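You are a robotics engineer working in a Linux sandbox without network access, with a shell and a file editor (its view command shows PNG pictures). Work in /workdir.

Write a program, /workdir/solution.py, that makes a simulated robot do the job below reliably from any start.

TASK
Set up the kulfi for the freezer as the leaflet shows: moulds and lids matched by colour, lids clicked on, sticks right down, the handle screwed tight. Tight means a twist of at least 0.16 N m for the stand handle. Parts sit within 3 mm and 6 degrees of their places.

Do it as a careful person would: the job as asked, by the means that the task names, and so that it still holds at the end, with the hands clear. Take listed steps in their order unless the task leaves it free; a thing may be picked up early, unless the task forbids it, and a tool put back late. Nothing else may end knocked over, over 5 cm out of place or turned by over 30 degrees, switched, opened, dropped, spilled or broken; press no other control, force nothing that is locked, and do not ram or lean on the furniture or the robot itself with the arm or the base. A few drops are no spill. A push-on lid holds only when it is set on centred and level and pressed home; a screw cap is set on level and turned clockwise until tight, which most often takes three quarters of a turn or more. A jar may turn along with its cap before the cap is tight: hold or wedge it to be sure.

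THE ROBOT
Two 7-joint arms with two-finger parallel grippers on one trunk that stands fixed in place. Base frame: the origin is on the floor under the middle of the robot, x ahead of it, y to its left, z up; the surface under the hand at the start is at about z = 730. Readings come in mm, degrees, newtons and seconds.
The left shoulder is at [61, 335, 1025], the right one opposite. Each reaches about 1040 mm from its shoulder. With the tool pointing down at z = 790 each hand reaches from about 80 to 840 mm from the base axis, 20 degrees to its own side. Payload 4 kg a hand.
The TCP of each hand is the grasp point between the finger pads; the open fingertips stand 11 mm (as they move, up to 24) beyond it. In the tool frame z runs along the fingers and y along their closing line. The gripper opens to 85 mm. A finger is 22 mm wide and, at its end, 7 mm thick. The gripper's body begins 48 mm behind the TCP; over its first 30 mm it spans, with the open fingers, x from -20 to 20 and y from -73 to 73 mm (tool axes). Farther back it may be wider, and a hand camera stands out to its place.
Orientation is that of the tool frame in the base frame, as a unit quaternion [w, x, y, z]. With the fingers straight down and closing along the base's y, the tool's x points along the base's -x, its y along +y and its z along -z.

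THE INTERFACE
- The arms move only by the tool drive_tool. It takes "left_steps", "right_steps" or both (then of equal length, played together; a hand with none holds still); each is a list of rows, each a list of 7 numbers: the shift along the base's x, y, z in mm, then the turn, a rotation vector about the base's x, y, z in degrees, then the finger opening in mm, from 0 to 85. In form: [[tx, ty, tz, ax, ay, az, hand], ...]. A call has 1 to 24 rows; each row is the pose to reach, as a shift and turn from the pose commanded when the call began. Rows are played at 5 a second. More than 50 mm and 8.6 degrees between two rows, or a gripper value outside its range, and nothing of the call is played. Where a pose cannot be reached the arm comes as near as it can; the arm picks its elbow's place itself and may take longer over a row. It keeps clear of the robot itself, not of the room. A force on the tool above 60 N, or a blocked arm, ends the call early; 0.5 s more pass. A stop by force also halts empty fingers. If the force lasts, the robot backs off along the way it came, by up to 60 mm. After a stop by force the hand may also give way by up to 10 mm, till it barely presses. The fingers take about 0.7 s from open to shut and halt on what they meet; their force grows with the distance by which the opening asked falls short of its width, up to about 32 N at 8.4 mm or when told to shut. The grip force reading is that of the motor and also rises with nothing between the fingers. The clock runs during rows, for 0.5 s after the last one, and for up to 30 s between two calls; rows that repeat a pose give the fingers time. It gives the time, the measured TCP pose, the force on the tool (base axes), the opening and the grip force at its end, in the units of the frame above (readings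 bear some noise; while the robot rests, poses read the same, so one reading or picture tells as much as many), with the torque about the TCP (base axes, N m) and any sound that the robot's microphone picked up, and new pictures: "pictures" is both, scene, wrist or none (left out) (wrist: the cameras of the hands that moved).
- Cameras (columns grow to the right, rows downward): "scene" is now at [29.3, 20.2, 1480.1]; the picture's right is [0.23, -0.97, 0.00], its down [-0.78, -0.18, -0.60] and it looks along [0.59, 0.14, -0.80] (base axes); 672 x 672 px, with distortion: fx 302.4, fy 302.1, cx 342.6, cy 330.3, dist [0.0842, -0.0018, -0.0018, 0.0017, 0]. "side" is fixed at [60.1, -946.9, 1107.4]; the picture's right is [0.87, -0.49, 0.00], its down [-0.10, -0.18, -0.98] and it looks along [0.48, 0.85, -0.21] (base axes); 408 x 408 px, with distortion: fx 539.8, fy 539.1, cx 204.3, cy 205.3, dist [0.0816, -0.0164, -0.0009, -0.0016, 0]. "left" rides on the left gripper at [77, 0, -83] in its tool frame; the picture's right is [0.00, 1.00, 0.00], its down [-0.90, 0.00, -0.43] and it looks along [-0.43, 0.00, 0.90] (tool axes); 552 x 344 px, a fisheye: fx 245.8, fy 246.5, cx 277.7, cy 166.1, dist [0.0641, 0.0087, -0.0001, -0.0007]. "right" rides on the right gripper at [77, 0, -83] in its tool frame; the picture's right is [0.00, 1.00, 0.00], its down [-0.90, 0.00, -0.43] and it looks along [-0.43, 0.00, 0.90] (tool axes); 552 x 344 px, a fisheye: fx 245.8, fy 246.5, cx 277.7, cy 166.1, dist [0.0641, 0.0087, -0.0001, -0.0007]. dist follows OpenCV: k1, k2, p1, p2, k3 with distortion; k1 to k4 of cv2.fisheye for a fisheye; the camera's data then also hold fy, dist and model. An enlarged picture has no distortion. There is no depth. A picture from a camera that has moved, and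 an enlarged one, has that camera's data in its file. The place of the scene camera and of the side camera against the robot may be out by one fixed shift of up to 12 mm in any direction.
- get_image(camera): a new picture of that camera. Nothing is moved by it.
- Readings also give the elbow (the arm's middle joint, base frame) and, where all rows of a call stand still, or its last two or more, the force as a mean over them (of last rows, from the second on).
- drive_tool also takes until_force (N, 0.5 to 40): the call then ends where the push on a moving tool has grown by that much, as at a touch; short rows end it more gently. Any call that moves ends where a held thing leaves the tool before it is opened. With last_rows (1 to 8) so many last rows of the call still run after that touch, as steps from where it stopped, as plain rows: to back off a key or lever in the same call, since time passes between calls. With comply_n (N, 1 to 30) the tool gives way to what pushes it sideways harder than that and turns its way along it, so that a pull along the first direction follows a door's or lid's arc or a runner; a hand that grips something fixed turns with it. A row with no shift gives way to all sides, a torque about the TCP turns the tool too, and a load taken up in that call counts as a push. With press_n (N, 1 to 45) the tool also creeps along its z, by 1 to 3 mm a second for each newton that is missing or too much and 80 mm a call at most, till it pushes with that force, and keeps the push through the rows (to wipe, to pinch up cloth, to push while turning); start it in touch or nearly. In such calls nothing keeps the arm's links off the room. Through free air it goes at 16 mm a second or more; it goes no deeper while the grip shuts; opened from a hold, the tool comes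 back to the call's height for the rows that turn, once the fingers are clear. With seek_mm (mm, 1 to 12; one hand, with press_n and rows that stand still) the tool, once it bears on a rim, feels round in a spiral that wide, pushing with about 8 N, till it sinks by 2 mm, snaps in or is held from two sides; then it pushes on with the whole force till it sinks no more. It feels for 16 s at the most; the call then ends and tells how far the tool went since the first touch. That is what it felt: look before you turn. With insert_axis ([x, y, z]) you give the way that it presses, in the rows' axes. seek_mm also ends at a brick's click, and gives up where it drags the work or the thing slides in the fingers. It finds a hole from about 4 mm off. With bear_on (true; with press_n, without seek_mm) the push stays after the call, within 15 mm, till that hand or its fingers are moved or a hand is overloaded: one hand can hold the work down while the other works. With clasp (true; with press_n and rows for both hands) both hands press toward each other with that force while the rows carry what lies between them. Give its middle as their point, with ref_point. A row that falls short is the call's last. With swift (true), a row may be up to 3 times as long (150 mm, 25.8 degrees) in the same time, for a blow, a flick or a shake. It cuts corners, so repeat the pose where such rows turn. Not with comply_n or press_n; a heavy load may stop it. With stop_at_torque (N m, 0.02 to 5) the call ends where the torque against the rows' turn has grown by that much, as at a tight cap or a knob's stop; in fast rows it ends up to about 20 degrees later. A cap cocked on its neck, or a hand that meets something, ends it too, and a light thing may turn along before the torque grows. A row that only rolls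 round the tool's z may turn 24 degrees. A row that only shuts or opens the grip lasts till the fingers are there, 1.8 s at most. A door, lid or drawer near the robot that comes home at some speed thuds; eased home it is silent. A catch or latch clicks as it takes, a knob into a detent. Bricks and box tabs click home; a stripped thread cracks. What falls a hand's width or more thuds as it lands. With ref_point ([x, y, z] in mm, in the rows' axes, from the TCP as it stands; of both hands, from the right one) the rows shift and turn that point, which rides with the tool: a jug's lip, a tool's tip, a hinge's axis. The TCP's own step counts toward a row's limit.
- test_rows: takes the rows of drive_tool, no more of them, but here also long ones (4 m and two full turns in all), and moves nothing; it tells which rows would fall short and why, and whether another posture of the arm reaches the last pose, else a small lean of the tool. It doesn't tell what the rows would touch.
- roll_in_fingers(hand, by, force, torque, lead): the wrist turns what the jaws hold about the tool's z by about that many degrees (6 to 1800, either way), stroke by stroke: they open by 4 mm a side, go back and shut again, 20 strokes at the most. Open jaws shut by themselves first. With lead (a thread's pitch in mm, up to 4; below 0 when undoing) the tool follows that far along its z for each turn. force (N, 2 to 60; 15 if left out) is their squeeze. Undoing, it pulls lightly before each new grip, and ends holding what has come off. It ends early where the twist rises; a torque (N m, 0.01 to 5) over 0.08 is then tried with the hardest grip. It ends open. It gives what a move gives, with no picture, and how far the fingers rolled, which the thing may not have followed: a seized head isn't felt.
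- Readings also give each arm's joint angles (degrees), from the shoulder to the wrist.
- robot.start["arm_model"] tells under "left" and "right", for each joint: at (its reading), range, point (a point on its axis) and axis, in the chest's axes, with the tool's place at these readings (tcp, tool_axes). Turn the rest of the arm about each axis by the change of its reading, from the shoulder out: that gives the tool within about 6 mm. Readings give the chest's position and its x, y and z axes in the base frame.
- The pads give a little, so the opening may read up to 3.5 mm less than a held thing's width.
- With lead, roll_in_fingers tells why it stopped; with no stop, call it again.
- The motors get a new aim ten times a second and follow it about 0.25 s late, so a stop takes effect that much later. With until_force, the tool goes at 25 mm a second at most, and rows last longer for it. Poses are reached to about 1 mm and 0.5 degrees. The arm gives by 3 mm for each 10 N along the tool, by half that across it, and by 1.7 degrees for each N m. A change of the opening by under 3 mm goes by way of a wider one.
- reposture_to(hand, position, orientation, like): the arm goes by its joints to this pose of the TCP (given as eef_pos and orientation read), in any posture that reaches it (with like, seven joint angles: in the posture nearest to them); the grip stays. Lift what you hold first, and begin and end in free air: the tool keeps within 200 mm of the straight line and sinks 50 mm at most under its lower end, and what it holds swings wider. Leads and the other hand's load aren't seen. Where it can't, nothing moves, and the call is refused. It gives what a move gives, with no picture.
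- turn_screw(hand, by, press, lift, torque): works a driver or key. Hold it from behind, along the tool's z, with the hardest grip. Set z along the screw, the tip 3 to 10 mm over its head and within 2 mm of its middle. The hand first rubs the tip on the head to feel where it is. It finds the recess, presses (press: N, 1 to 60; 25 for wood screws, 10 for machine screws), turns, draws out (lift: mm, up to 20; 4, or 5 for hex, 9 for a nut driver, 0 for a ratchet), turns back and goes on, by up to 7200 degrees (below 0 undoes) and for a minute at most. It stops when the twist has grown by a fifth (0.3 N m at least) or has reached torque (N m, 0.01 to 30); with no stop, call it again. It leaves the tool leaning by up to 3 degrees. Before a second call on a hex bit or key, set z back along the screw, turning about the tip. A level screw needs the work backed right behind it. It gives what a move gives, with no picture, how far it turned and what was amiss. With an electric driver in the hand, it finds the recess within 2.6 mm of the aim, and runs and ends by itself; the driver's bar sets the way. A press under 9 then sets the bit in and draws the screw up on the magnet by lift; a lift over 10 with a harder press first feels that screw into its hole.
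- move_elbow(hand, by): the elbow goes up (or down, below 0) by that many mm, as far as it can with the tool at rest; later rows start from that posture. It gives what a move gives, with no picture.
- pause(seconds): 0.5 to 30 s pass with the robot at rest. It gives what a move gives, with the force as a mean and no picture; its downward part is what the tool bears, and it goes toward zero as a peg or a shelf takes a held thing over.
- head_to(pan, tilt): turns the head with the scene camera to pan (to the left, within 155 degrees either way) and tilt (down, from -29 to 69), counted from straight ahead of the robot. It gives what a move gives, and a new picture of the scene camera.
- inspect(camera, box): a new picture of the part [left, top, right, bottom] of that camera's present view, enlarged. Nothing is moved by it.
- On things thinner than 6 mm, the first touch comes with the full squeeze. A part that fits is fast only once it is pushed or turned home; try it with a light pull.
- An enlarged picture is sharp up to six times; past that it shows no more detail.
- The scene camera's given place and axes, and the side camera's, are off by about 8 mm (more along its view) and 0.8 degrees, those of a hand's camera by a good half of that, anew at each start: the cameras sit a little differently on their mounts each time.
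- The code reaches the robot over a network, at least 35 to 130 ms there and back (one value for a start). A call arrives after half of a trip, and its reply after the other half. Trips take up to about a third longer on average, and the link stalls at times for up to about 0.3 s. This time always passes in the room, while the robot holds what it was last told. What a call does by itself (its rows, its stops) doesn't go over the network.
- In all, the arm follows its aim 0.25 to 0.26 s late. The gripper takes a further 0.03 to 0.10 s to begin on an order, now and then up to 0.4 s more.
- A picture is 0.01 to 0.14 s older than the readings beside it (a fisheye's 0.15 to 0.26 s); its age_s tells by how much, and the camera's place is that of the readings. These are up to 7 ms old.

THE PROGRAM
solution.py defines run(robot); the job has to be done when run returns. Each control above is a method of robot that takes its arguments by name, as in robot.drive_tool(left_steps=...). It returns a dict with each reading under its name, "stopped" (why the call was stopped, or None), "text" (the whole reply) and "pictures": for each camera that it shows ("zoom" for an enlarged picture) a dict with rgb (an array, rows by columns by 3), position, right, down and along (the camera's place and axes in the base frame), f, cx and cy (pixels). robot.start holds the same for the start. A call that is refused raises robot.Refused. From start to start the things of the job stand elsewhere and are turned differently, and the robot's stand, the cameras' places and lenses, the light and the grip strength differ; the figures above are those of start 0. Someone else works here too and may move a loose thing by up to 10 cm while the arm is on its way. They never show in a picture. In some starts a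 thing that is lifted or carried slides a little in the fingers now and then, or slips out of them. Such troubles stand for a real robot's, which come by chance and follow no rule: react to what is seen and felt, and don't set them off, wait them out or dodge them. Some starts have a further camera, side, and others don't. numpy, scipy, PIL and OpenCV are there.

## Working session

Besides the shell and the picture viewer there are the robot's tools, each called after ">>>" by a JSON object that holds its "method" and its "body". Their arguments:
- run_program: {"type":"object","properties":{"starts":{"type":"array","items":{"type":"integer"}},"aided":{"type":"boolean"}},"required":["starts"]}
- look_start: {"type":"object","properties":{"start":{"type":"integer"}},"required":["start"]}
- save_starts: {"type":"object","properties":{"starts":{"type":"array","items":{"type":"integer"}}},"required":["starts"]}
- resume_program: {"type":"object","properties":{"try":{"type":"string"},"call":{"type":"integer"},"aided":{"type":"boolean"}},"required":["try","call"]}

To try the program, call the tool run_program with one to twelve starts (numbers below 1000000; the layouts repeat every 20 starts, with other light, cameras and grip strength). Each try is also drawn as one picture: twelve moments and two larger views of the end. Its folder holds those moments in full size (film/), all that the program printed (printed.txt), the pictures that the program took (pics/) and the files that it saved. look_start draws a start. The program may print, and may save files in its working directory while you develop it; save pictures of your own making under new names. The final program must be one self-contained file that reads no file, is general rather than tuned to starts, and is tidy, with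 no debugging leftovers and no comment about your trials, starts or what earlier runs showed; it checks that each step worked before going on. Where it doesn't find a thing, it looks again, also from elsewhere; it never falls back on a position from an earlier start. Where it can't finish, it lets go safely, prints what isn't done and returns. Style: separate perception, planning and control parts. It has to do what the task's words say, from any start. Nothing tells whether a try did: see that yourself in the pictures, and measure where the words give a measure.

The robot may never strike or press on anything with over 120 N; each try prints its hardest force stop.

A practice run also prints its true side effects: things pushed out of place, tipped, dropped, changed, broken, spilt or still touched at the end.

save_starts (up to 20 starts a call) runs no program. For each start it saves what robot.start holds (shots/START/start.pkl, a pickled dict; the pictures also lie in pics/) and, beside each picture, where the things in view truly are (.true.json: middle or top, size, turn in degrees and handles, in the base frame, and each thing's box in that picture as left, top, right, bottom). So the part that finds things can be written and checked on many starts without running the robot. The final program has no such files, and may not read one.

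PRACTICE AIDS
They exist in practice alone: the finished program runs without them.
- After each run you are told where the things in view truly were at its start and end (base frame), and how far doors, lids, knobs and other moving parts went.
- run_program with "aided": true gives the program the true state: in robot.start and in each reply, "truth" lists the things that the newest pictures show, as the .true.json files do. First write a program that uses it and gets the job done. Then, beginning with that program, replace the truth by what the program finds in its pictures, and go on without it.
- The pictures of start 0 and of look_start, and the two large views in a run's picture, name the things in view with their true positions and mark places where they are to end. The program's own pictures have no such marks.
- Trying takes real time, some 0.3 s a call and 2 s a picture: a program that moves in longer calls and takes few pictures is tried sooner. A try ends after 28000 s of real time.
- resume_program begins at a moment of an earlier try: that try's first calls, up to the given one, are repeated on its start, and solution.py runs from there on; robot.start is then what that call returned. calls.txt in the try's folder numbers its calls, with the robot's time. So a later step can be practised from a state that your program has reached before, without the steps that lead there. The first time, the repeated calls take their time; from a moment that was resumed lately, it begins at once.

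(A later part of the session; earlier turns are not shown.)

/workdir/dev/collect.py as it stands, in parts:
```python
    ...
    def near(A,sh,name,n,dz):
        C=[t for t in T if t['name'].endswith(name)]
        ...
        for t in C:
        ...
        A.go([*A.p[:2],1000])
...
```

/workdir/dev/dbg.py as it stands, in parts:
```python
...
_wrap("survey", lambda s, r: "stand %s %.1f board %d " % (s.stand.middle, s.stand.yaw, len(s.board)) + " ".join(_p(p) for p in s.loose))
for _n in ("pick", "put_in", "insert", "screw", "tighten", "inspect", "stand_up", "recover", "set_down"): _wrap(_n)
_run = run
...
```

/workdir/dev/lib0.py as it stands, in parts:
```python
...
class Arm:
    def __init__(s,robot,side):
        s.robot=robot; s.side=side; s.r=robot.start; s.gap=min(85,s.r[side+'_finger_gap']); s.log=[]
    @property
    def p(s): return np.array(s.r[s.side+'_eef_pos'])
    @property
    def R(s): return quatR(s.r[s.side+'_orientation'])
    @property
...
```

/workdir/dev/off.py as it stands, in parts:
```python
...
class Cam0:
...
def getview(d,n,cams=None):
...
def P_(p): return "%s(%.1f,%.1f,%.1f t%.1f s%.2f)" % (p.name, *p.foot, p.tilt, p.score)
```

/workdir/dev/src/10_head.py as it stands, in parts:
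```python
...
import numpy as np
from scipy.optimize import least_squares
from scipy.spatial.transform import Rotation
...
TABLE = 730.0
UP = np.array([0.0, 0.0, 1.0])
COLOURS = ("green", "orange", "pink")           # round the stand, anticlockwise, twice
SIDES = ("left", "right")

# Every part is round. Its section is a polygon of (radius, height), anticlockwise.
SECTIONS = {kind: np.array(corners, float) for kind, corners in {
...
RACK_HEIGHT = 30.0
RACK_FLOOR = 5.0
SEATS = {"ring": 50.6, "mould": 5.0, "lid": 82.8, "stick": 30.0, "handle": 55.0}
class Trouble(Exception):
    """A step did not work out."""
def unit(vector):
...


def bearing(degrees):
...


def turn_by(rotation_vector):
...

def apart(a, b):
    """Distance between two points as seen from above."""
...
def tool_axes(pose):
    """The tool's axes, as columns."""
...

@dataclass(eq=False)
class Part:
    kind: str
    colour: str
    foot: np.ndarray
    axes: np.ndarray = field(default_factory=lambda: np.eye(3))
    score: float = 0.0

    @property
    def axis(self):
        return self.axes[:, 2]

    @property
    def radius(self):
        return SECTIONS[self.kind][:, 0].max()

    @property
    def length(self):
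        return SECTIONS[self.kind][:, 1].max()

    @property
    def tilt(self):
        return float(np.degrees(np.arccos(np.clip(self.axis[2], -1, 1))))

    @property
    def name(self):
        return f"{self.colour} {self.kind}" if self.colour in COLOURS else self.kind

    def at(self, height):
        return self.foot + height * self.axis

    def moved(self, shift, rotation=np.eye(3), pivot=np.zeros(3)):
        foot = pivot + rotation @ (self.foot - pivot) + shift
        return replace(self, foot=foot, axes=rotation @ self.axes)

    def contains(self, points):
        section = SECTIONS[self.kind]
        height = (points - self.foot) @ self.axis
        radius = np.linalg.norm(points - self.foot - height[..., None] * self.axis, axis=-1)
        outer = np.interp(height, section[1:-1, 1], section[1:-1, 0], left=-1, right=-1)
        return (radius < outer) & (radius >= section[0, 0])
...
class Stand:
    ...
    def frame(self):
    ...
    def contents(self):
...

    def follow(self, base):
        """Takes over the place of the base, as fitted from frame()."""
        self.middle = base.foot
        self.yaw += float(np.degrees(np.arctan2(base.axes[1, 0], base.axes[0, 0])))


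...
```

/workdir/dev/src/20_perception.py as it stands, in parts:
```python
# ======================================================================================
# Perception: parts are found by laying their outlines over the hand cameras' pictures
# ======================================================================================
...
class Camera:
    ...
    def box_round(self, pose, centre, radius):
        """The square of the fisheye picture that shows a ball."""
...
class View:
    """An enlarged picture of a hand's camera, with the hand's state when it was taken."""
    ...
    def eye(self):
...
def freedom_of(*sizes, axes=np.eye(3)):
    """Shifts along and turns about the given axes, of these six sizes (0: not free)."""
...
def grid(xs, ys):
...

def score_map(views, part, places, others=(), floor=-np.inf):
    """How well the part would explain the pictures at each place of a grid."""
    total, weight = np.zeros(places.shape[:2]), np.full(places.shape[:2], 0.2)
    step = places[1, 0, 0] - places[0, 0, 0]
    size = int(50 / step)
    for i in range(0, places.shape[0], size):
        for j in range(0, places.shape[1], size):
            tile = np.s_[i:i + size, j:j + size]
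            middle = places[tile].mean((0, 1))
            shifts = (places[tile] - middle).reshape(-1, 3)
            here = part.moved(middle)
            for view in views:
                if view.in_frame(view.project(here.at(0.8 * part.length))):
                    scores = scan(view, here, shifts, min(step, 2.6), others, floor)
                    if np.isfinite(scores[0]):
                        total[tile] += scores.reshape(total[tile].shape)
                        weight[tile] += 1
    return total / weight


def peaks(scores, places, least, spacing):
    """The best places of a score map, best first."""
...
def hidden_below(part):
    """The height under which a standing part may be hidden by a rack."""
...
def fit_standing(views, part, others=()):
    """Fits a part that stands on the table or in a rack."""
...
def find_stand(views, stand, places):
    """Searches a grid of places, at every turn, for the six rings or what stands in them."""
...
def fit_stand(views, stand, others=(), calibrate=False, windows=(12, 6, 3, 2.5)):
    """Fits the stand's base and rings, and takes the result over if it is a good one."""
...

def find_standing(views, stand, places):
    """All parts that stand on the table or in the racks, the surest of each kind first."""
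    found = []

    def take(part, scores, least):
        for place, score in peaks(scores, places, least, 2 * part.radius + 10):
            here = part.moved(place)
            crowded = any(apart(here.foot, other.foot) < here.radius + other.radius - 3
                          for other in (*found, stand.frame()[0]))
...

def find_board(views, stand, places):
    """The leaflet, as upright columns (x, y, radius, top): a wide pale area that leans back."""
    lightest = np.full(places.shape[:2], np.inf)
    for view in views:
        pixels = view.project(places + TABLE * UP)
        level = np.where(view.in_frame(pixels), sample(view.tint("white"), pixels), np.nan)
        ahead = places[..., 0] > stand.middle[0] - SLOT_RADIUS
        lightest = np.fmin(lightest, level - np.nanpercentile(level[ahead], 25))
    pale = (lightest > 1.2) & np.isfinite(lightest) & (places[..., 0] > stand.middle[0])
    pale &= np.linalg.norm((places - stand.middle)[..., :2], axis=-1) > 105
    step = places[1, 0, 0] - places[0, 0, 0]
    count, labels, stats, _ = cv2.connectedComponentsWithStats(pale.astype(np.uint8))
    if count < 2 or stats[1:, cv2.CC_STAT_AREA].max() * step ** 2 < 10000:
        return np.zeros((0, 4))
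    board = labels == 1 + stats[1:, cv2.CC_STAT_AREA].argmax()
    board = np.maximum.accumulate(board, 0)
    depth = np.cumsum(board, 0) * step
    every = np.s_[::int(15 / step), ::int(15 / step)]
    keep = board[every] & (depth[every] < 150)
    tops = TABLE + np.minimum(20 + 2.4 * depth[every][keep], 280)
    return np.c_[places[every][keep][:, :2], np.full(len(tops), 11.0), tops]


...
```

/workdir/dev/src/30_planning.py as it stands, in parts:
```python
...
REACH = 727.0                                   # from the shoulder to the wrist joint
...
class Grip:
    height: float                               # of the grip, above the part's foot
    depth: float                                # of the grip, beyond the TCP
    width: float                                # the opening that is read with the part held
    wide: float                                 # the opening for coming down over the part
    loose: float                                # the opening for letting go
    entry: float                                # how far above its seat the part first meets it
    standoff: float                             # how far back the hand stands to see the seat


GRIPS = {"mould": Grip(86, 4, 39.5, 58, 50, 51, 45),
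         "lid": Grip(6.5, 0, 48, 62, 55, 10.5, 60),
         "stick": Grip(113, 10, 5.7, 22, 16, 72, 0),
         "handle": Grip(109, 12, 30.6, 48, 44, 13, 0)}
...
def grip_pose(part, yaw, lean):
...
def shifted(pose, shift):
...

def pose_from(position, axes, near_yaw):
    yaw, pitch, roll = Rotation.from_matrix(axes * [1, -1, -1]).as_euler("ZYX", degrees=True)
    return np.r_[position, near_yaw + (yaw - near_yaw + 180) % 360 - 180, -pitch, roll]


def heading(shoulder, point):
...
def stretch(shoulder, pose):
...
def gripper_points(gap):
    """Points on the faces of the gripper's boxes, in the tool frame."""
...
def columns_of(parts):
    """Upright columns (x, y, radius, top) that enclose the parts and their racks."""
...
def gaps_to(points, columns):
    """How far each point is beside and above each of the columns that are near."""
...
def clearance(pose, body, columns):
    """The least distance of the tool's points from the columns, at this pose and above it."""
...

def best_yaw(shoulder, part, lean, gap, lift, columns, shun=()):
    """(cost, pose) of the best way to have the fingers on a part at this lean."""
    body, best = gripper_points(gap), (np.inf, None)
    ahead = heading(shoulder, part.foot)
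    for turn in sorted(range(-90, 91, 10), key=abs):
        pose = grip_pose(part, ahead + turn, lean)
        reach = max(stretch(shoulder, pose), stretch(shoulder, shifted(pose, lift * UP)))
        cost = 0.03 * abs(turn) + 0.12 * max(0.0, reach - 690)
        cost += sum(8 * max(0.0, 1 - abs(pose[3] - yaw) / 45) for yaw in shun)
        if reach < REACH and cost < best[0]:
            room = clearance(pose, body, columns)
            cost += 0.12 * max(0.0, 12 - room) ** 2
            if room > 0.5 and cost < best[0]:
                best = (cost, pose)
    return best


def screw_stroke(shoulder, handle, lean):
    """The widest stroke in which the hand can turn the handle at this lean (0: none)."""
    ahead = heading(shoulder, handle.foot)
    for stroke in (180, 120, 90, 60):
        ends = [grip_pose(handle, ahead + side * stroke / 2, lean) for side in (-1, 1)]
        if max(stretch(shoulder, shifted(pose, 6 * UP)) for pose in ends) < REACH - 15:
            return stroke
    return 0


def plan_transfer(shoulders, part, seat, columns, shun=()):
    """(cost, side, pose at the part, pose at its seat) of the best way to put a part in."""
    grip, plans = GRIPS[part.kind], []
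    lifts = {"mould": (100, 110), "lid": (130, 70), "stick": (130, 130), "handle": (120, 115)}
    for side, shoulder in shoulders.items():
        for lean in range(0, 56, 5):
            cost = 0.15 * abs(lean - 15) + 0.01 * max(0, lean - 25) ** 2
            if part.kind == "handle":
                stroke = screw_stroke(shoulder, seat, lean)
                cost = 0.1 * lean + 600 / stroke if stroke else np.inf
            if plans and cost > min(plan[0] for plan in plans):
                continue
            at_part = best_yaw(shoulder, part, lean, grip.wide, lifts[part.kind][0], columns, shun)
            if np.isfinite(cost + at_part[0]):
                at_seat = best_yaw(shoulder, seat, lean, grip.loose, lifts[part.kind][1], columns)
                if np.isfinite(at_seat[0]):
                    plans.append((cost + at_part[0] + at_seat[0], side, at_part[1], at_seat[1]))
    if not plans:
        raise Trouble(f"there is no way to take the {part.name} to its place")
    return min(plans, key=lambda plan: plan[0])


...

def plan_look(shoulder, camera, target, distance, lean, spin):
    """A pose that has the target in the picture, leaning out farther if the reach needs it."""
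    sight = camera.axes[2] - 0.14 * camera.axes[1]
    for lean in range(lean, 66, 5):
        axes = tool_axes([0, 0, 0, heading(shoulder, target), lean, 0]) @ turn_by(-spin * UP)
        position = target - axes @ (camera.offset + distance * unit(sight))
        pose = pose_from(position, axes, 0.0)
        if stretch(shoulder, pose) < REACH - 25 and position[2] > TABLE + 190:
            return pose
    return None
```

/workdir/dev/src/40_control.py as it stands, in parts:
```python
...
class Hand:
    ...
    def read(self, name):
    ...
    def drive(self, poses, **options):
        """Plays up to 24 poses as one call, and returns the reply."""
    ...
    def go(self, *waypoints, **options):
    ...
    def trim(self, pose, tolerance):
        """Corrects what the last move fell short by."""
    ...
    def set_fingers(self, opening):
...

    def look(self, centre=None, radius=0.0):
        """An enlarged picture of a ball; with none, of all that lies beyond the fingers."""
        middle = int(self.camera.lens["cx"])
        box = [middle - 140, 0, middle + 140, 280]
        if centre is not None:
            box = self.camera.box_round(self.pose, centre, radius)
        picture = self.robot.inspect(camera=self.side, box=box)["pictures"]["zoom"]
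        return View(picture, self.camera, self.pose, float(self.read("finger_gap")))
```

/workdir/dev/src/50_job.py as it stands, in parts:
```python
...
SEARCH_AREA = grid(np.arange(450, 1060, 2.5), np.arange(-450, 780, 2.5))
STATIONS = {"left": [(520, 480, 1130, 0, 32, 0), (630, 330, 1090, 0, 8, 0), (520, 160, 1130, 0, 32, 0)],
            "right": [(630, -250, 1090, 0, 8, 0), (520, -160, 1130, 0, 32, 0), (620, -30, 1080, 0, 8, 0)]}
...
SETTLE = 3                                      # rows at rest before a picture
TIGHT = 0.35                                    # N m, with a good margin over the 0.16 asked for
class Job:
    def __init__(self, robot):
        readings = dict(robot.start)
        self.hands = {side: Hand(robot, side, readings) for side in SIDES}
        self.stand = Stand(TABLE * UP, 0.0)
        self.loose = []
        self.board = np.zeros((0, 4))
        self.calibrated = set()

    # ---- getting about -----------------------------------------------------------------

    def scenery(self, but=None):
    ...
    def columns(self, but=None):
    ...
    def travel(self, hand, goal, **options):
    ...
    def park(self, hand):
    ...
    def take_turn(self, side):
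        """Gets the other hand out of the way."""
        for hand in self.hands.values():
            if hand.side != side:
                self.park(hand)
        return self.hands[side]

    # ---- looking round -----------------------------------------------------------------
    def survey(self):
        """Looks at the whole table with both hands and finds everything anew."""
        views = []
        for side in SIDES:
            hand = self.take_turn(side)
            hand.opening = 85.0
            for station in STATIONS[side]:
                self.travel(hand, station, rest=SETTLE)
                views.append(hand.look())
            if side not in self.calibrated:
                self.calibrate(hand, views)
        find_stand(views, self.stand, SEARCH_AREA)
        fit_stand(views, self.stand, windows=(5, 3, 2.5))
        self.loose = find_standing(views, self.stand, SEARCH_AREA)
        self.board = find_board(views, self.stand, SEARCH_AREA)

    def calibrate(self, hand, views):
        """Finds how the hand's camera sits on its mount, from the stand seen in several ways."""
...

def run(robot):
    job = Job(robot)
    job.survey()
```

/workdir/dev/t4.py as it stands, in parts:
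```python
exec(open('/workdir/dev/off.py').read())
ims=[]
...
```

View /workdir/dev/v/a.png

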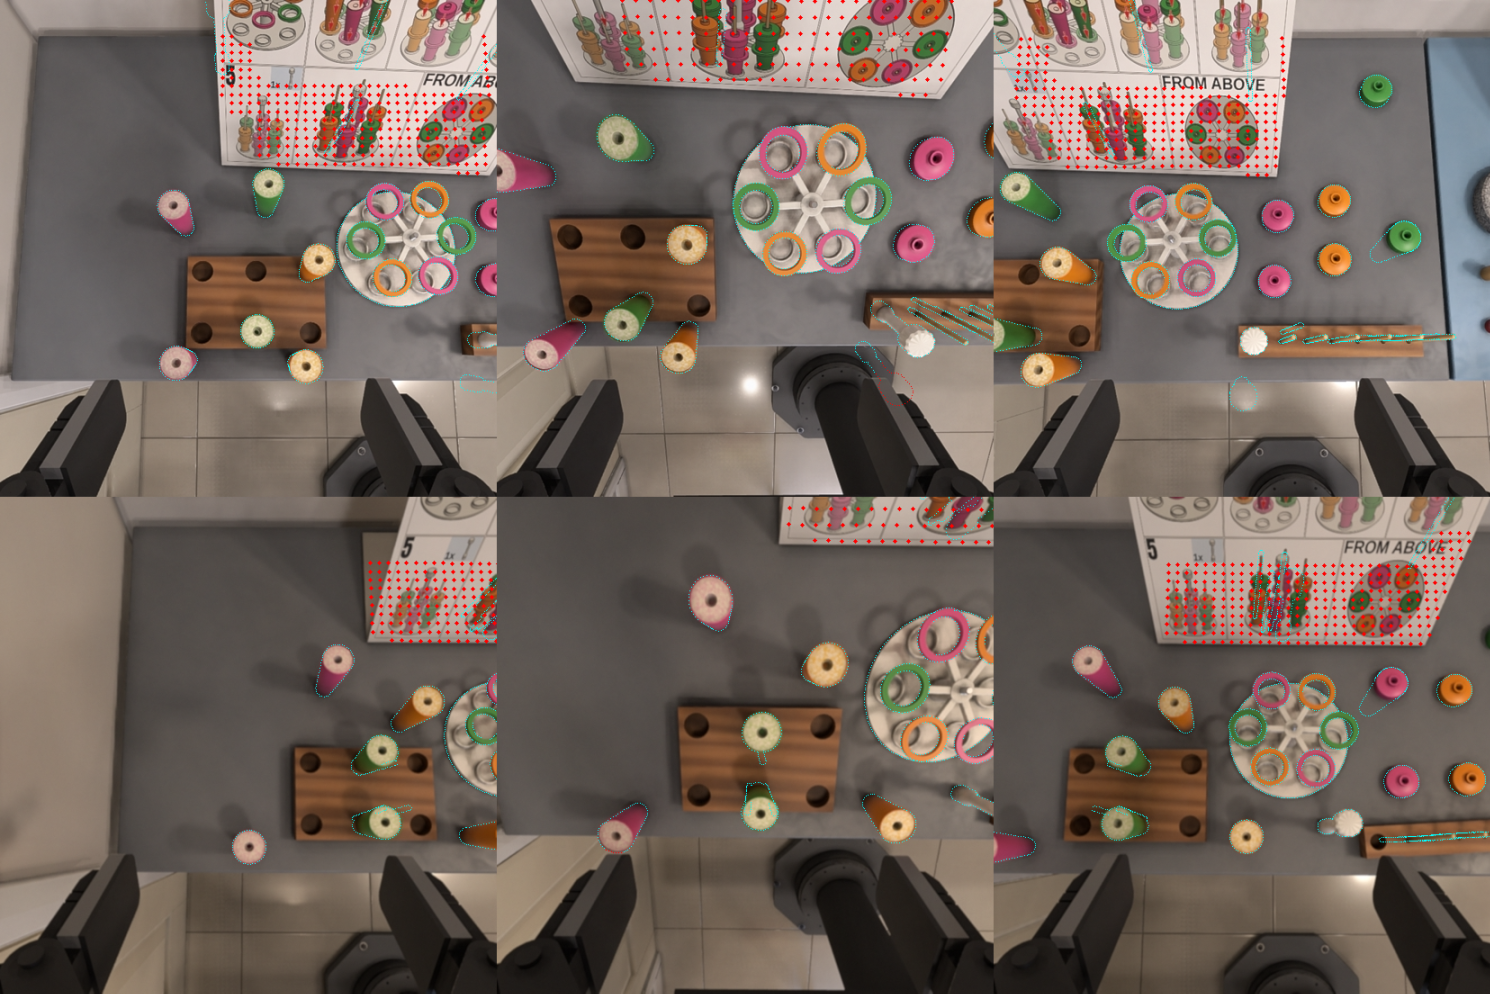

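```bash
cd /workdir/dev; python3 - <<'E'
s=open('src/10_head.py').read()
s=s.replace("from scipy.optimize import least_squares","from scipy.optimize import least_squares, linear_sum_assignment")
s=s.replace('''    def follow(self, base):''','''    def vacancies(self, kind):
        """The slots that still lack a part of this kind."""
        if kind == "handle":
            return [] if self.has_handle else [None]
        return [slot for slot in range(6) if kind not in self.slots[slot]]

    def follow(self, base):''')
s=s.replace('''SIDES = ("left", "right")
''','''SIDES = ("left", "right")
STEPS = ("mould", "lid", "stick", "handle")     # in the leaflet's order
''')
open('src/10_head.py','w').write(s)

s=open('src/20_perception.py').read()
a=s.index('def find_standing('); b=s.index('def find_board(')
s=s[:a]+'''def find_standing(views, stand, board, places):
    """The parts that the stand still lacks, as far as they stand on the table or in the racks."""
    wanted = [stand.seat(kind, slot).name for kind in STEPS for slot in stand.vacancies(kind)]
    found = []

    def take(part, scores, least):
        fitted = []
        for place, score in peaks(scores, places, least, max(2 * part.radius, 22)):
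            here = part.moved(place)
            taken = np.r_[columns_of([*found, stand.frame()[0]])[:, :3], board[:, :3]]
            if (np.hypot(*(taken[:, :2] - place[:2]).T) > taken[:, 2] + part.radius - 14).all():
                here = fit_standing(views, here, [*found, *stand.frame(), *stand.contents()])
                fitted.append(replace(here, score=(here.score + score) / 2))
        fitted.sort(key=lambda other: -other.score)
        found.extend(other for other in fitted[:wanted.count(part.name)] if other.score > least + 0.15)

    for lid in (Part("lid", colour, TABLE * UP) for colour in COLOURS):
        if lid.name in wanted:
            take(lid, score_map(views, lid, places), 0.55)
    foot = (TABLE + RACK_FLOOR / 2) * UP
    if stand.vacancies("mould"):
        filled = score_map(views, Part("filling", "white", foot), places)
        moulds = [Part("mould", colour, foot) for colour in COLOURS]
        walls = [cv2.dilate(score_map(views, mould, places, hidden_below(mould)), np.ones((3, 3)))
                 for mould in moulds]
        for mould, wall in zip(moulds, walls):
            take(mould, (wall >= np.max(walls, 0)) * (0.6 * filled + 0.4 * wall), 0.52)
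    handle = Part("handle", "white", foot)
    take(handle, score_map(views, handle, places, hidden_below(handle)), 0.45)
    stick = Part("stick", "straw", (TABLE + RACK_FLOOR) * UP)
    take(stick, score_map(views, stick, places, TABLE + 70), 0.4)
    return found


'''+s[b:]
s=s.replace("def score_map(views, part, places, others=(), floor=-np.inf):","def score_map(views, part, places, floor=-np.inf):").replace("min(step, 2.6), others, floor)","min(step, 2.6), floor=floor)")
open('src/20_perception.py','w').write(s)

s=open('src/30_planning.py').read()
s=s.replace('''    standoff: float                             # how far back the hand stands to see the seat
''','''    standoff: float                             # how far back the hand stands to see the seat
    ceiling: float                              # the TCP's greatest height on the way
''')
s=s.replace("51, 45)","51, 45, TABLE + 220)").replace("10.5, 60)","10.5, 60, TABLE + 160)").replace("72, 0)","72, 0, TABLE + 298)").replace("13, 0)}","13, 0, TABLE + 296)}")
s=s.replace('''def pose_from(''','''def at_height(pose, height):
    return np.r_[pose[:2], height, pose[3:]]


def pose_from(''')
a=s.index('def best_yaw('); b=s.index('def screw_stroke(')
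s=s[:a]+'''def ways_to_grip(shoulders, part, gap, columns):
    """{(side, lean): (cost, pose)}: the best turn of the hand for each lean that will do."""
    body, ways = gripper_points(gap), {}
    for side, shoulder in shoulders.items():
        for lean in range(0, 56, 5):
            best = (np.inf, None)
            for turn in sorted(range(-90, 91, 10), key=abs):
                pose = grip_pose(part, heading(shoulder, part.foot) + turn, lean)
                reach = max(stretch(shoulder, at_height(pose, height))
                            for height in (pose[2], GRIPS[part.kind].ceiling))
                cost = 0.03 * abs(turn) + 0.1 * max(0.0, reach - 690)
                if reach < REACH and cost < best[0]:
                    room = clearance(pose, body, columns)
                    cost += 0.12 * max(0.0, 12 - room) ** 2
                    if room > 0.5 and cost < best[0]:
                        best = (cost, pose)
            if best[1] is not None:
                ways[side, lean] = best
    return ways


'''+s[b:]
a=s.index('def plan_transfer('); b=s.index('def plan_look(')
s=s[:a]+'''@dataclass
class Transfer:
    cost: float
    side: str
    part: Part
    slot: int
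    take: np.ndarray
    put: np.ndarray


def plan_transfer(shoulders, stand, kind, parts, columns_without, busy_side):
    """Pairs the parts with the empty places, and returns the easiest transfer of them."""
    grip, slots = GRIPS[kind], stand.vacancies(kind)
    seats = [stand.seat(kind, slot) for slot in slots]
    takes = [ways_to_grip(shoulders, part, grip.wide, columns_without(part)) for part in parts]
    puts = [ways_to_grip(shoulders, seat, grip.loose, columns_without(None)) for seat in seats]
    costs, transfers = np.full((len(parts), len(seats)), 1e3), {}
    for i, j in np.ndindex(costs.shape):
        for side, lean in takes[i].keys() & puts[j].keys() if parts[i].name == seats[j].name else ():
            cost = 0.15 * abs(lean - 15) + 0.01 * max(0, lean - 25) ** 2 + 1.5 * (side != busy_side)
            if kind == "handle":
                cost += 0.15 * lean + 900 / (screw_stroke(shoulders[side], seats[j], lean) + 0.1)
            (first, take), (second, put) = takes[i][side, lean], puts[j][side, lean]
            if cost + first + second < costs[i, j]:
                costs[i, j] = cost + first + second
                transfers[i, j] = Transfer(costs[i, j], side, parts[i], slots[j], take, put)
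    chosen = [transfers[pair] for pair in zip(*linear_sum_assignment(costs)) if pair in transfers]
    return min(chosen, key=lambda transfer: transfer.cost, default=None)


def clear_height(pose, body, columns):
    """The TCP's least height at which the tool's points pass well over all that is near."""
    points = body @ tool_axes(pose).T + pose[:3] * [1, 1, 0]
    points = points[points[:, 2] < 170]
    beside, above = gaps_to(points, columns)
    return 15 + max(TABLE + RACK_HEIGHT - points[:, 2].min(), -above[beside < 12].min(initial=np.inf))


def plan_way(start, goal, body, columns):
    """Waypoints to a pose: up as far as need be, across, and straight down."""
    nearer, farther = sorted((start, goal), key=lambda pose: pose[0])
    ways = []
    for corners in ([start, goal], [start, np.r_[nearer[0], farther[1:]], goal]):
        height = max(clear_height(pose, body, columns) for a, b in zip(corners, corners[1:])
                     for pose in np.linspace(a, b, int(apart(a, b) / 15 + abs(b - a)[3:].max() / 8) + 2))
        way = [at_height(pose, max(pose[2], height)) for pose in corners]
        ways.append((height + 40 * len(corners), way + [goal]))
    return min(ways, key=lambda way: way[0])[1]


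def upright_pose(pose, load, foot):
    """The pose next to the given one that stands the load upright with its foot at a point."""
    axes = tool_axes(pose)
    axis = axes @ load.axis
    axes = turn_by(unit(np.cross(axis, UP)) * np.degrees(np.arccos(np.clip(axis[2], -1, 1)))) @ axes
    return pose_from(foot - axes @ load.foot, axes, pose[3])


'''+s[b:]
open('src/30_planning.py','w').write(s)

s=open('src/40_control.py').read()
a=s.index('    def look(')
s=s[:a]+'''    def press(self, force, rows=8, **options):
        """Presses straight down. Returns whether something was heard to snap in."""
        reply = self.drive([self.pose] * rows, press_n=force, insert_axis=[0, 0, -1], **options)
        return any(sound in str(reply.get("heard", "")) for sound in ("snap", "click"))

    def look(self, centre=None, radius=0.0, size=280):
        """An enlarged picture of a ball, or else of a square of this size from the far edge."""
        middle = int(self.camera.lens["cx"])
        box = [middle - size // 2, 0, middle + size // 2, size]
        if centre is not None:
            box = self.camera.box_round(self.pose, centre, radius)
        picture = self.robot.inspect(camera=self.side, box=box)["pictures"]["zoom"]
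        return View(picture, self.camera, self.pose, float(self.read("finger_gap")))


'''
open('src/40_control.py','w').write(s)

s=open('src/50_job.py').read()
s=s.replace('''        self.loose = find_standing(views, self.stand, SEARCH_AREA)
        self.board = find_board(views, self.stand, SEARCH_AREA)
''','''        self.board = find_board(views, self.stand, SEARCH_AREA)
        self.loose = find_standing(views, self.stand, self.board, SEARCH_AREA)
''').replace('''        self.calibrated = set()
''','''        self.calibrated = set()
        self.busy_side = None
''').replace('''                self.park(hand)
        return''','''                self.park(hand)
        self.busy_side = side
        return''')
a=s.index('def run(')
s=s[:a].rstrip('\n')+'''

    def refind_stand(self, hand):
        """Looks for the stand from higher up, round where it last was."""
        rings = self.stand.middle + SEATS["ring"] * UP
        lean = int(max(hand.pose[4], 20))
        pose = plan_look(hand.shoulder, hand.camera, rings + 50 * bearing(180), 400, lean, 0)
        self.travel(hand, STATIONS[hand.side][-1] if pose is None else pose, rest=SETTLE)
        view = hand.look(size=300)
        span = np.arange(-220, 221, 2.5)
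        find_stand([view], self.stand, grid(rings[0] + span, rings[1] + span))
        fit_stand([view], self.stand)

    # ---- taking a part and putting it in -----------------------------------------------

    def pick(self, hand, part, pose):
        grip, others = GRIPS[part.kind], self.scenery(but=part)
        hand.opening = grip.wide
        hover = part.at(part.length)[2] + 48
        self.travel(hand, at_height(pose, hover), rest=SETTLE)
        view = hand.look(part.at(0.85 * part.length), 55)
        seen = fit_standing([view], find_near(view, part, others, hidden_below(part)), others)
        if seen.score < 0.5:
            raise Trouble(f"the {part.name} is no longer where it was seen")
        pose = grip_pose(seen, pose[3], pose[4])
        hand.go(at_height(pose, hover - 12), pose, step=10, until_force=6)
        hand.set_fingers(0)
        if abs(hand.read("finger_gap") - grip.width) > 3.5:
            raise Trouble(f"the fingers did not close on the {part.name}")
        self.loose.remove(part)
        hand.held = seen

    def sight(self, hand, slot, pose):
        """Measures the load in the fingers, and returns it as it would be when seated."""
        kind, grip = hand.load.kind, GRIPS[hand.load.kind]
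        for _ in range(3):
            seat = self.stand.seat(kind, slot)
            post = upright_pose(pose, hand.load, seat.at(grip.entry + 22) - grip.standoff * bearing(pose[3]))
            post[2] = max(post[2], clear_height(post, hand.body(), self.columns()))
            self.travel(hand, post, rest=SETTLE)
            view = hand.look(size=330)
            held = find_held(view, hand.held, hand.held.at(grip.height), self.scenery())
            if held.score > 0.45:
                hand.held = held
            stand_seen = fit_stand([view], self.stand, [hand.held])
            seat = self.stand.seat(kind, slot)
            if kind in ("mould", "handle"):
                if stand_seen:
                    return seat
            else:
                under = self.stand.seat(STEPS[STEPS.index(kind) - 1], slot)
                others = [part for part in self.scenery() if apart(part.foot, under.foot) > 1] + [hand.held]
                floor = under.at(under.length - 20)[2]
                under = fit([view], [find_near(view, under, others, floor, radius=5)],
                            freedom_of(3, 3, 0.5, 0, 0, 0), others, floor, windows=(6, 4, 2.5))[0]
                if under.score > 0.5:
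                    return replace(seat, foot=np.r_[under.foot[:2], seat.foot[2]])
            self.refind_stand(hand)
        raise Trouble(f"the place for the {hand.load.name} cannot be made out")

    def insert(self, hand, seat, pose, feel):
        """Lowers the load into its seat. Returns whether it got right down."""
        grip = GRIPS[seat.kind]
        entry = upright_pose(pose, hand.load, seat.at(grip.entry + 5))
        self.travel(hand, entry, step=20, rest=1)
        hand.trim(entry, 1.2 if seat.kind == "mould" else 0.45)
        bottom = shifted(entry, -(grip.entry + 5 + 3) * UP)
        hand.follow([bottom], step=2.5 if grip.entry < 20 else 5, until_force=4, rest=1)

        def proud():
            return hand.held.foot[2] - seat.foot[2]

        if seat.kind == "lid":
            snapped = hand.press(15, **({"seek_mm": 3} if feel else {}))
            if not snapped and proud() < 7:
                snapped = hand.press(21)
            return snapped or proud() < 1.0
        allowed = 7.5 if seat.kind == "handle" else 2.5
        if feel and proud() > allowed:
            hand.press(9, seek_mm=4)
            hand.follow([at_height(hand.pose, bottom[2])], step=5, until_force=4, rest=1)
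        return proud() < allowed

    def put_in(self, hand, slot, pose):
        kind = hand.load.kind
        for attempt in range(4):
            seat = self.sight(hand, slot, pose)
            if self.insert(hand, seat, pose, feel=attempt > 1):
                break
        else:
            raise Trouble(f"the {seat.name} does not go into its place")
        if kind == "handle":
            self.screw(hand)
            self.stand.has_handle = True
        else:
            self.stand.slots[slot].append(kind)
        hand.set_fingers(GRIPS[kind].loose)

    # ---- the handle --------------------------------------------------------------------

    def screw(self, hand):
        """Turns the handle, which is held on the stud, clockwise in strokes till it is tight."""
        handle, lean = replace(hand.held, axes=np.eye(3)), hand.pose[4]
        ahead, stroke = heading(hand.shoulder, handle.foot), screw_stroke(hand.shoulder, handle, lean)
        offset, roll = hand.load.at(GRIPS["handle"].height), hand.pose[5]
        knob = hand.held.at(GRIPS["handle"].height)

        def arc(start, end, sink=0.0, step=7.5):
            poses = []
            for yaw in np.linspace(start, end, int(np.ceil(abs(end - start) / step - 1e-6)) + 1)[1:]:
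                pose = np.r_[0, 0, 0, yaw, lean, roll]
                pose[:3] = knob - sink * UP - tool_axes(pose) @ offset
                poses.append(pose)
            return poses

        first, last = ahead + stroke / 2, ahead - stroke / 2
        hand.drive(arc(hand.pose[3], first))
        turned = 0.0
        while turned < 2700:
            start = hand.pose[3]
            stopped = hand.drive(arc(start, last, sink=1.5), stop_at_torque=0.2)["stopped"]
            turned += start - hand.pose[3]
            if stopped and self.tighten(hand, arc, last - 20):
                return
            if hand.pose[3] < last + 15:
                load = hand.load
                hand.set_fingers(GRIPS["handle"].loose)
                hand.drive(arc(hand.pose[3], first, step=15), swift=True)
                hand.set_fingers(0)
                hand.load = load
        raise Trouble("the handle does not come tight")

    def tighten(self, hand, arc, limit):
        """Turns on in small steps while pressing down. Returns whether the twist got to TIGHT."""
        for _ in range(12):
            yaw = hand.pose[3]
            if yaw < limit:
                break
            hand.drive(arc(yaw, yaw - 2, sink=2.5) * 4)
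            if hand.read("wrist_torque")[2] > TIGHT:
                return True
        return False

    # ---- the whole ---------------------------------------------------------------------

    def do_step(self, kind):
        shoulders = {side: hand.shoulder for side, hand in self.hands.items()}
        while self.stand.vacancies(kind):
            parts = [part for part in self.loose if part.kind == kind]
            transfer = plan_transfer(shoulders, self.stand, kind, parts, self.columns, self.busy_side)
            if transfer is None:
                raise Trouble(f"no {kind} is in sight and in reach")
            hand = self.take_turn(transfer.side)
            self.pick(hand, transfer.part, transfer.take)
            self.put_in(hand, transfer.slot, transfer.put)

    def recover(self):
        for hand in self.hands.values():
            if hand.load is not None:
                raise Trouble("still holding")
        hand = self.hands[self.busy_side]
        if hand.opening == 0:
            hand.set_fingers(min(85.0, float(hand.read("finger_gap")) + 12))
        self.survey()

    def do_all(self):
        self.survey()
        for kind in STEPS:
            for attempt in range(3):
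                try:
                    self.do_step(kind)
                    break
                except Trouble as trouble:
                    print(trouble)
                    self.recover()
            else:
                raise Trouble("gave up")
        self.take_turn(None)


def run(robot):
    Job(robot).do_all()
'''
open('src/50_job.py','w').write(s)
s=open('dbg.py').read()
s=s.replace('''"recover", "set_down")''','''"recover", "set_down", "sight", "refind_stand")''')
open('dbg.py','w').write(s)
E
./build.sh
cat > sim0.py <<'E'
# dry run of planning with a fake robot that obeys rows; perception is bypassed
exec(open('/workdir/dev/off.py').read())
cams={'left':Cam0()}
V=[getview('018_start9',n,cams) for n in (1,2,3)]
S=Stand(TABLE*UP,0.); find_stand(V,S,SEARCH_AREA); fit_stand(V,S,calibrate=True,windows=(20,12,6,3,2.5))
B=find_board(V,S,SEARCH_AREA); L=find_standing(V,S,B,SEARCH_AREA); print(' '.join(map(P_,L)))
start=pickle.load(open('/workdir/shots/9/start.pkl','rb'))
class Fake:
    def __init__(s): s.start=start; s.r=dict(start); s.n=0; s.rows=0
    def drive_tool(s,left_steps=None,right_steps=None,**k):
        side='left' if left_steps else 'right'; rows=np.array(left_steps or right_steps); s.n+=1; s.rows+=len(rows)
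        assert len(rows)<=24
        prev=np.zeros(6); m=3 if k.get('swift') else 1
        for r in rows:
            assert np.linalg.norm(r[:3]-prev[:3])<=50*m and (Rotation.from_rotvec(r[3:6],True)*Rotation.from_rotvec(prev[3:],True).inv()).magnitude()<=np.radians(8.6*m),(r,prev); prev=r[:6]
        r=rows[-1]; s.r[side+'_eef_pos']=list(np.array(s.r[side+'_eef_pos'])+r[:3])
        s.r[side+'_orientation']=list(np.roll((Rotation.from_rotvec(r[3:6],True)*Rotation.from_quat(np.roll(s.r[side+'_orientation'],-1))).as_quat(),1))
        s.r[side+'_finger_gap']=r[6] if r[6]>0 else GRIPS[s.kind].width
        s.r['stopped']=None; s.r['heard']='snap'
        h=job.hands[side]; s.mx=max(getattr(s,'mx',0),stretch(h.shoulder,pose_from(s.r[side+'_eef_pos'],Rotation.from_quat(np.roll(s.r[side+'_orientation'],-1)).as_matrix(),0)))
        return dict(s.r)
    def inspect(s,camera,box): return {'pictures':{'zoom':V[0].picture}}
rb=Fake(); job=Job(rb); job.stand,job.loose,job.board=S,L,B
find_near=lambda v,p,*a,**k:p
fit=lambda v,ps,*a,**k:[replace(p,score=1) for p in ps]
for side in SIDES:
    h=job.take_turn(side); print(h.shoulder,h.pose,[plan_look(h.shoulder,h.camera,S.middle+50*UP,*a) for a in ((290,5,70),(250,10,0),(290,5,-70))])
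_pt=plan_transfer
def plan_transfer(*a):
    t=time.time(); r=_pt(*a); print(P_(r.part),r.slot,r.side,round(r.cost,1),r.take,r.put,'%.1fs'%(time.time()-t),rb.n,rb.rows,round(getattr(rb,'mx',0))); rb.mx=0; return r
find_held=lambda v,p,*a:replace(p,score=1)
for kind in STEPS:
    rb.kind=kind
    try: job.do_step(kind)
    except Trouble as e: print(e)
print(rb.n,rb.rows)
E
time python3 sim0.py
```

```text
green lid(654.0,-90.6,729.9 t0.0 s0.91) green lid(770.5,-83.0,730.0 t0.0 s0.91) orange lid(669.7,14.3,729.8 t0.0 s0.90) orange lid(763.1,10.5,729.9 t0.0 s0.89) pink lid(756.8,81.7,730.2 t0.0 s0.93) pink lid(650.7,98.0,730.2 t0.0 s0.89) green mould(648.9,471.6,732.5 t0.0 s0.88) green mould(558.9,471.7,732.9 t0.0 s0.85) orange mould(552.4,288.2,729.2 t0.0 s0.94) orange mould(649.0,393.4,734.2 t0.0 s0.86) pink mould(740.2,430.3,730.3 t0.0 s0.93) pink mould(623.1,626.2,730.2 t0.0 s0.87) handle(557.8,148.6,730.5 t0.1 s0.84) stick(578.5,-36.4,735.0 t1.1 s0.76) stick(573.7,-100.9,735.0 t1.3 s0.76) stick(582.3,36.4,735.1 t1.0 s0.75) stick(582.4,73.5,735.0 t1.9 s0.74) stick(581.6,0.2,735.0 t0.3 s0.74) stick(576.5,-71.7,734.9 t0.7 s0.67)
[  57.23  334.58 1024.7 ] [ 527.2   339.   1014.1  -180.     -0.      0.11] [array([677.24, 254.78, 973.08,  61.85,   1.71,  -4.7 ]), array([660.96, 247.65, 932.72,  -8.22,  10.  ,  -0.  ]), array([675.11, 235.7 , 973.14, -78.29,   1.71,   4.7 ])]
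[  59.27 -335.42 1024.7 ] [ 400. -430. 1120.    0.   25.   -0.] [array([625.57, 197.33, 956.58, 114.3 ,   8.31, -23.66]), None, array([637.91, 182.77, 956.23, -29.18,   8.31,  23.66])]
green mould(558.9,471.7,732.9 t0.0 s0.85) 3 left 1.5 [557.9  471.41 822.72  15.29  15.     0.  ] [688.39 180.46 824.86 -13.72  15.     0.  ] 0.7s 4 52 448
orange mould(552.4,288.2,729.2 t0.0 s0.94) 1 left 0.0 [551.39 288.28 819.08  -5.35  15.     0.  ] [633.82 274.83 824.86  -5.92  15.     0.  ] 0.8s 11 102 590
pink mould(740.2,430.3,730.3 t0.0 s0.93) 5 left 0.0 [739.22 430.18 820.18   7.98  15.     0.  ] [742.94 274.79 824.86  -4.98  15.     0.  ] 0.6s 18 144 523
green mould(648.9,471.6,732.5 t0.0 s0.88) 0 left 0.7 [648.01 471.06 822.38  33.04  15.     0.  ] [688.38 306.26 824.86  -2.57  15.     0.  ] 0.8s 25 191 628
pink mould(623.1,626.2,730.2 t0.0 s0.87) 2 left 1.2 [622.13 625.68 820.05  27.26  15.     0.  ] [634.21 212.54 824.86 -52.01  15.     0.  ] 0.7s 32 242 573
orange mould(649.0,393.4,734.2 t0.0 s0.86) 4 left 2.4 [648.01 393.28 824.05   5.67  15.     0.  ] [743.17 211.04 824.86  39.86  15.     0.  ] 0.4s 39 301 573
pink lid(756.8,81.7,730.2 t0.0 s0.93) 2 left 4.1 [755.35  82.91 755.43 -39.87  15.     0.  ] [632.93 211.79 838.03  -2.01  15.     0.  ] 3.3s 46 354 667
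orange lid(669.7,14.3,729.8 t0.0 s0.90) 4 left 4.2 [667.76  14.57 755.04  -7.61  15.     0.  ] [742.05 211.71 838.03  -0.14  15.     0.  ] 2.7s 54 414 671
orange lid(763.1,10.5,729.9 t0.0 s0.89) 1 left 5.5 [760.66  11.65 755.49 -24.66  20.     0.  ] [633.34 276.95 838.39 -55.92  20.     0.  ] 2.3s 62 467 630
green lid(770.5,-83.0,730.0 t0.0 s0.91) 0 left 5.7 [766.9  -80.9  755.76 -30.35  30.     0.  ] [685.22 306.4  838.57  -2.57  30.     0.  ] 1.7s 70 523 671
green lid(654.0,-90.6,729.9 t0.0 s0.91) 3 left 6.1 [652.87 -90.24 754.63 -15.47  10.     0.  ] [688.25 180.49 837.49 -13.72  10.     0.  ] 1.2s 78 585 669
pink lid(650.7,98.0,730.2 t0.0 s0.89) 5 left 7.2 [650.15  97.83 754.17  18.26   5.     0.  ] [743.6  275.08 836.78 -44.98   5.     0.  ] 1.0s 86 644 686
stick(582.4,73.5,735.0 t1.9 s0.74) 3 left 1.0 [584.76  75.   857.62 -56.44  15.     0.  ] [686.88 180.83 882.66 -13.72  15.     0.  ] 2.4s 94 702 682
stick(582.3,36.4,735.1 t1.0 s0.75) 2 left 0.9 [582.49  38.83 857.77 -49.59  15.     0.  ] [632.31 212.26 882.66 -12.01  15.     0.  ] 1.9s 101 756 614
stick(581.6,0.2,735.0 t0.3 s0.74) 4 left 0.9 [580.78   2.83 857.62 -62.53  15.     0.  ] [741.41 212.16 882.66 -10.14  15.     0.  ] 0.8s 108 808 564
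stick(578.5,-36.4,735.0 t1.1 s0.76) 0 left 0.9 [578.99 -33.5  857.67 -55.44  15.     0.  ] [686.83 306.33 882.66  -2.57  15.     0.  ] 0.5s 115 864 665
stick(576.5,-71.7,734.9 t0.7 s0.67) 5 left 1.5 [577.79 -68.65 857.59 -88.04  15.     0.  ] [741.39 274.93 882.66  -4.98  15.     0.  ] 0.4s 122 921 603
stick(573.7,-100.9,735.0 t1.3 s0.76) 1 left 0.0 [574.14 -98.55 857.61 -40.14  15.     0.  ] [632.28 274.99 882.66  -5.92  15.     0.  ] 0.1s 129 989 658
handle(557.8,148.6,730.5 t0.1 s0.84) None left 7.2 [554.66 149.72 851.12 -20.38  15.     0.  ] [686.33 243.66 905.59  -8.22  15.     0.  ] 0.1s 136 1052 622
the handle does not come tight
203 1676
real	0m42.041s
user	0m42.385s
sys	0m0.385s
```

```bash
cd /workdir; ls; ls dev dev/src runs; wc -l dev/src/*.py dev/dbg.py; cat dev/build.sh
```

```text
__pycache__
dev
pics
runs
shots
solution.py
start0
dev:
__pycache__
build.sh
cal0.py
cal1.py
cal2.py
cal3.py
collect.py
core0.py
dbg.py
dims.py
lib0.py
m0.npy
mont.py
off.py
sim0.py
src
t1.py
t2.py
t3.py
t4.py
v

dev/src:
10_head.py
20_perception.py
30_planning.py
40_control.py
50_job.py

runs:
002_start0
003_start0
004_start0
005_start0
006_start0
007_start0
008_start0
009_start0
010_start0
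011_start0
012_start0
013_start0
014_start0
015_start0
016_start0
017_start1
017_start14
017_start2
017_start5
018_start1
018_start16
018_start2
018_start9
  163 dev/src/10_head.py
  400 dev/src/20_perception.py
  209 dev/src/30_planning.py
  115 dev/src/40_control.py
  262 dev/src/50_job.py
   58 dev/dbg.py
 1207 total
#!/bin/bash
# build.sh [final] : joins the sources; without "final" the development hooks are appended
cd /workdir; cat dev/src/*.py > solution.py
[ "$1" = final ] || cat dev/dbg.py $1 >> solution.py
python3 -m py_compile solution.py
```

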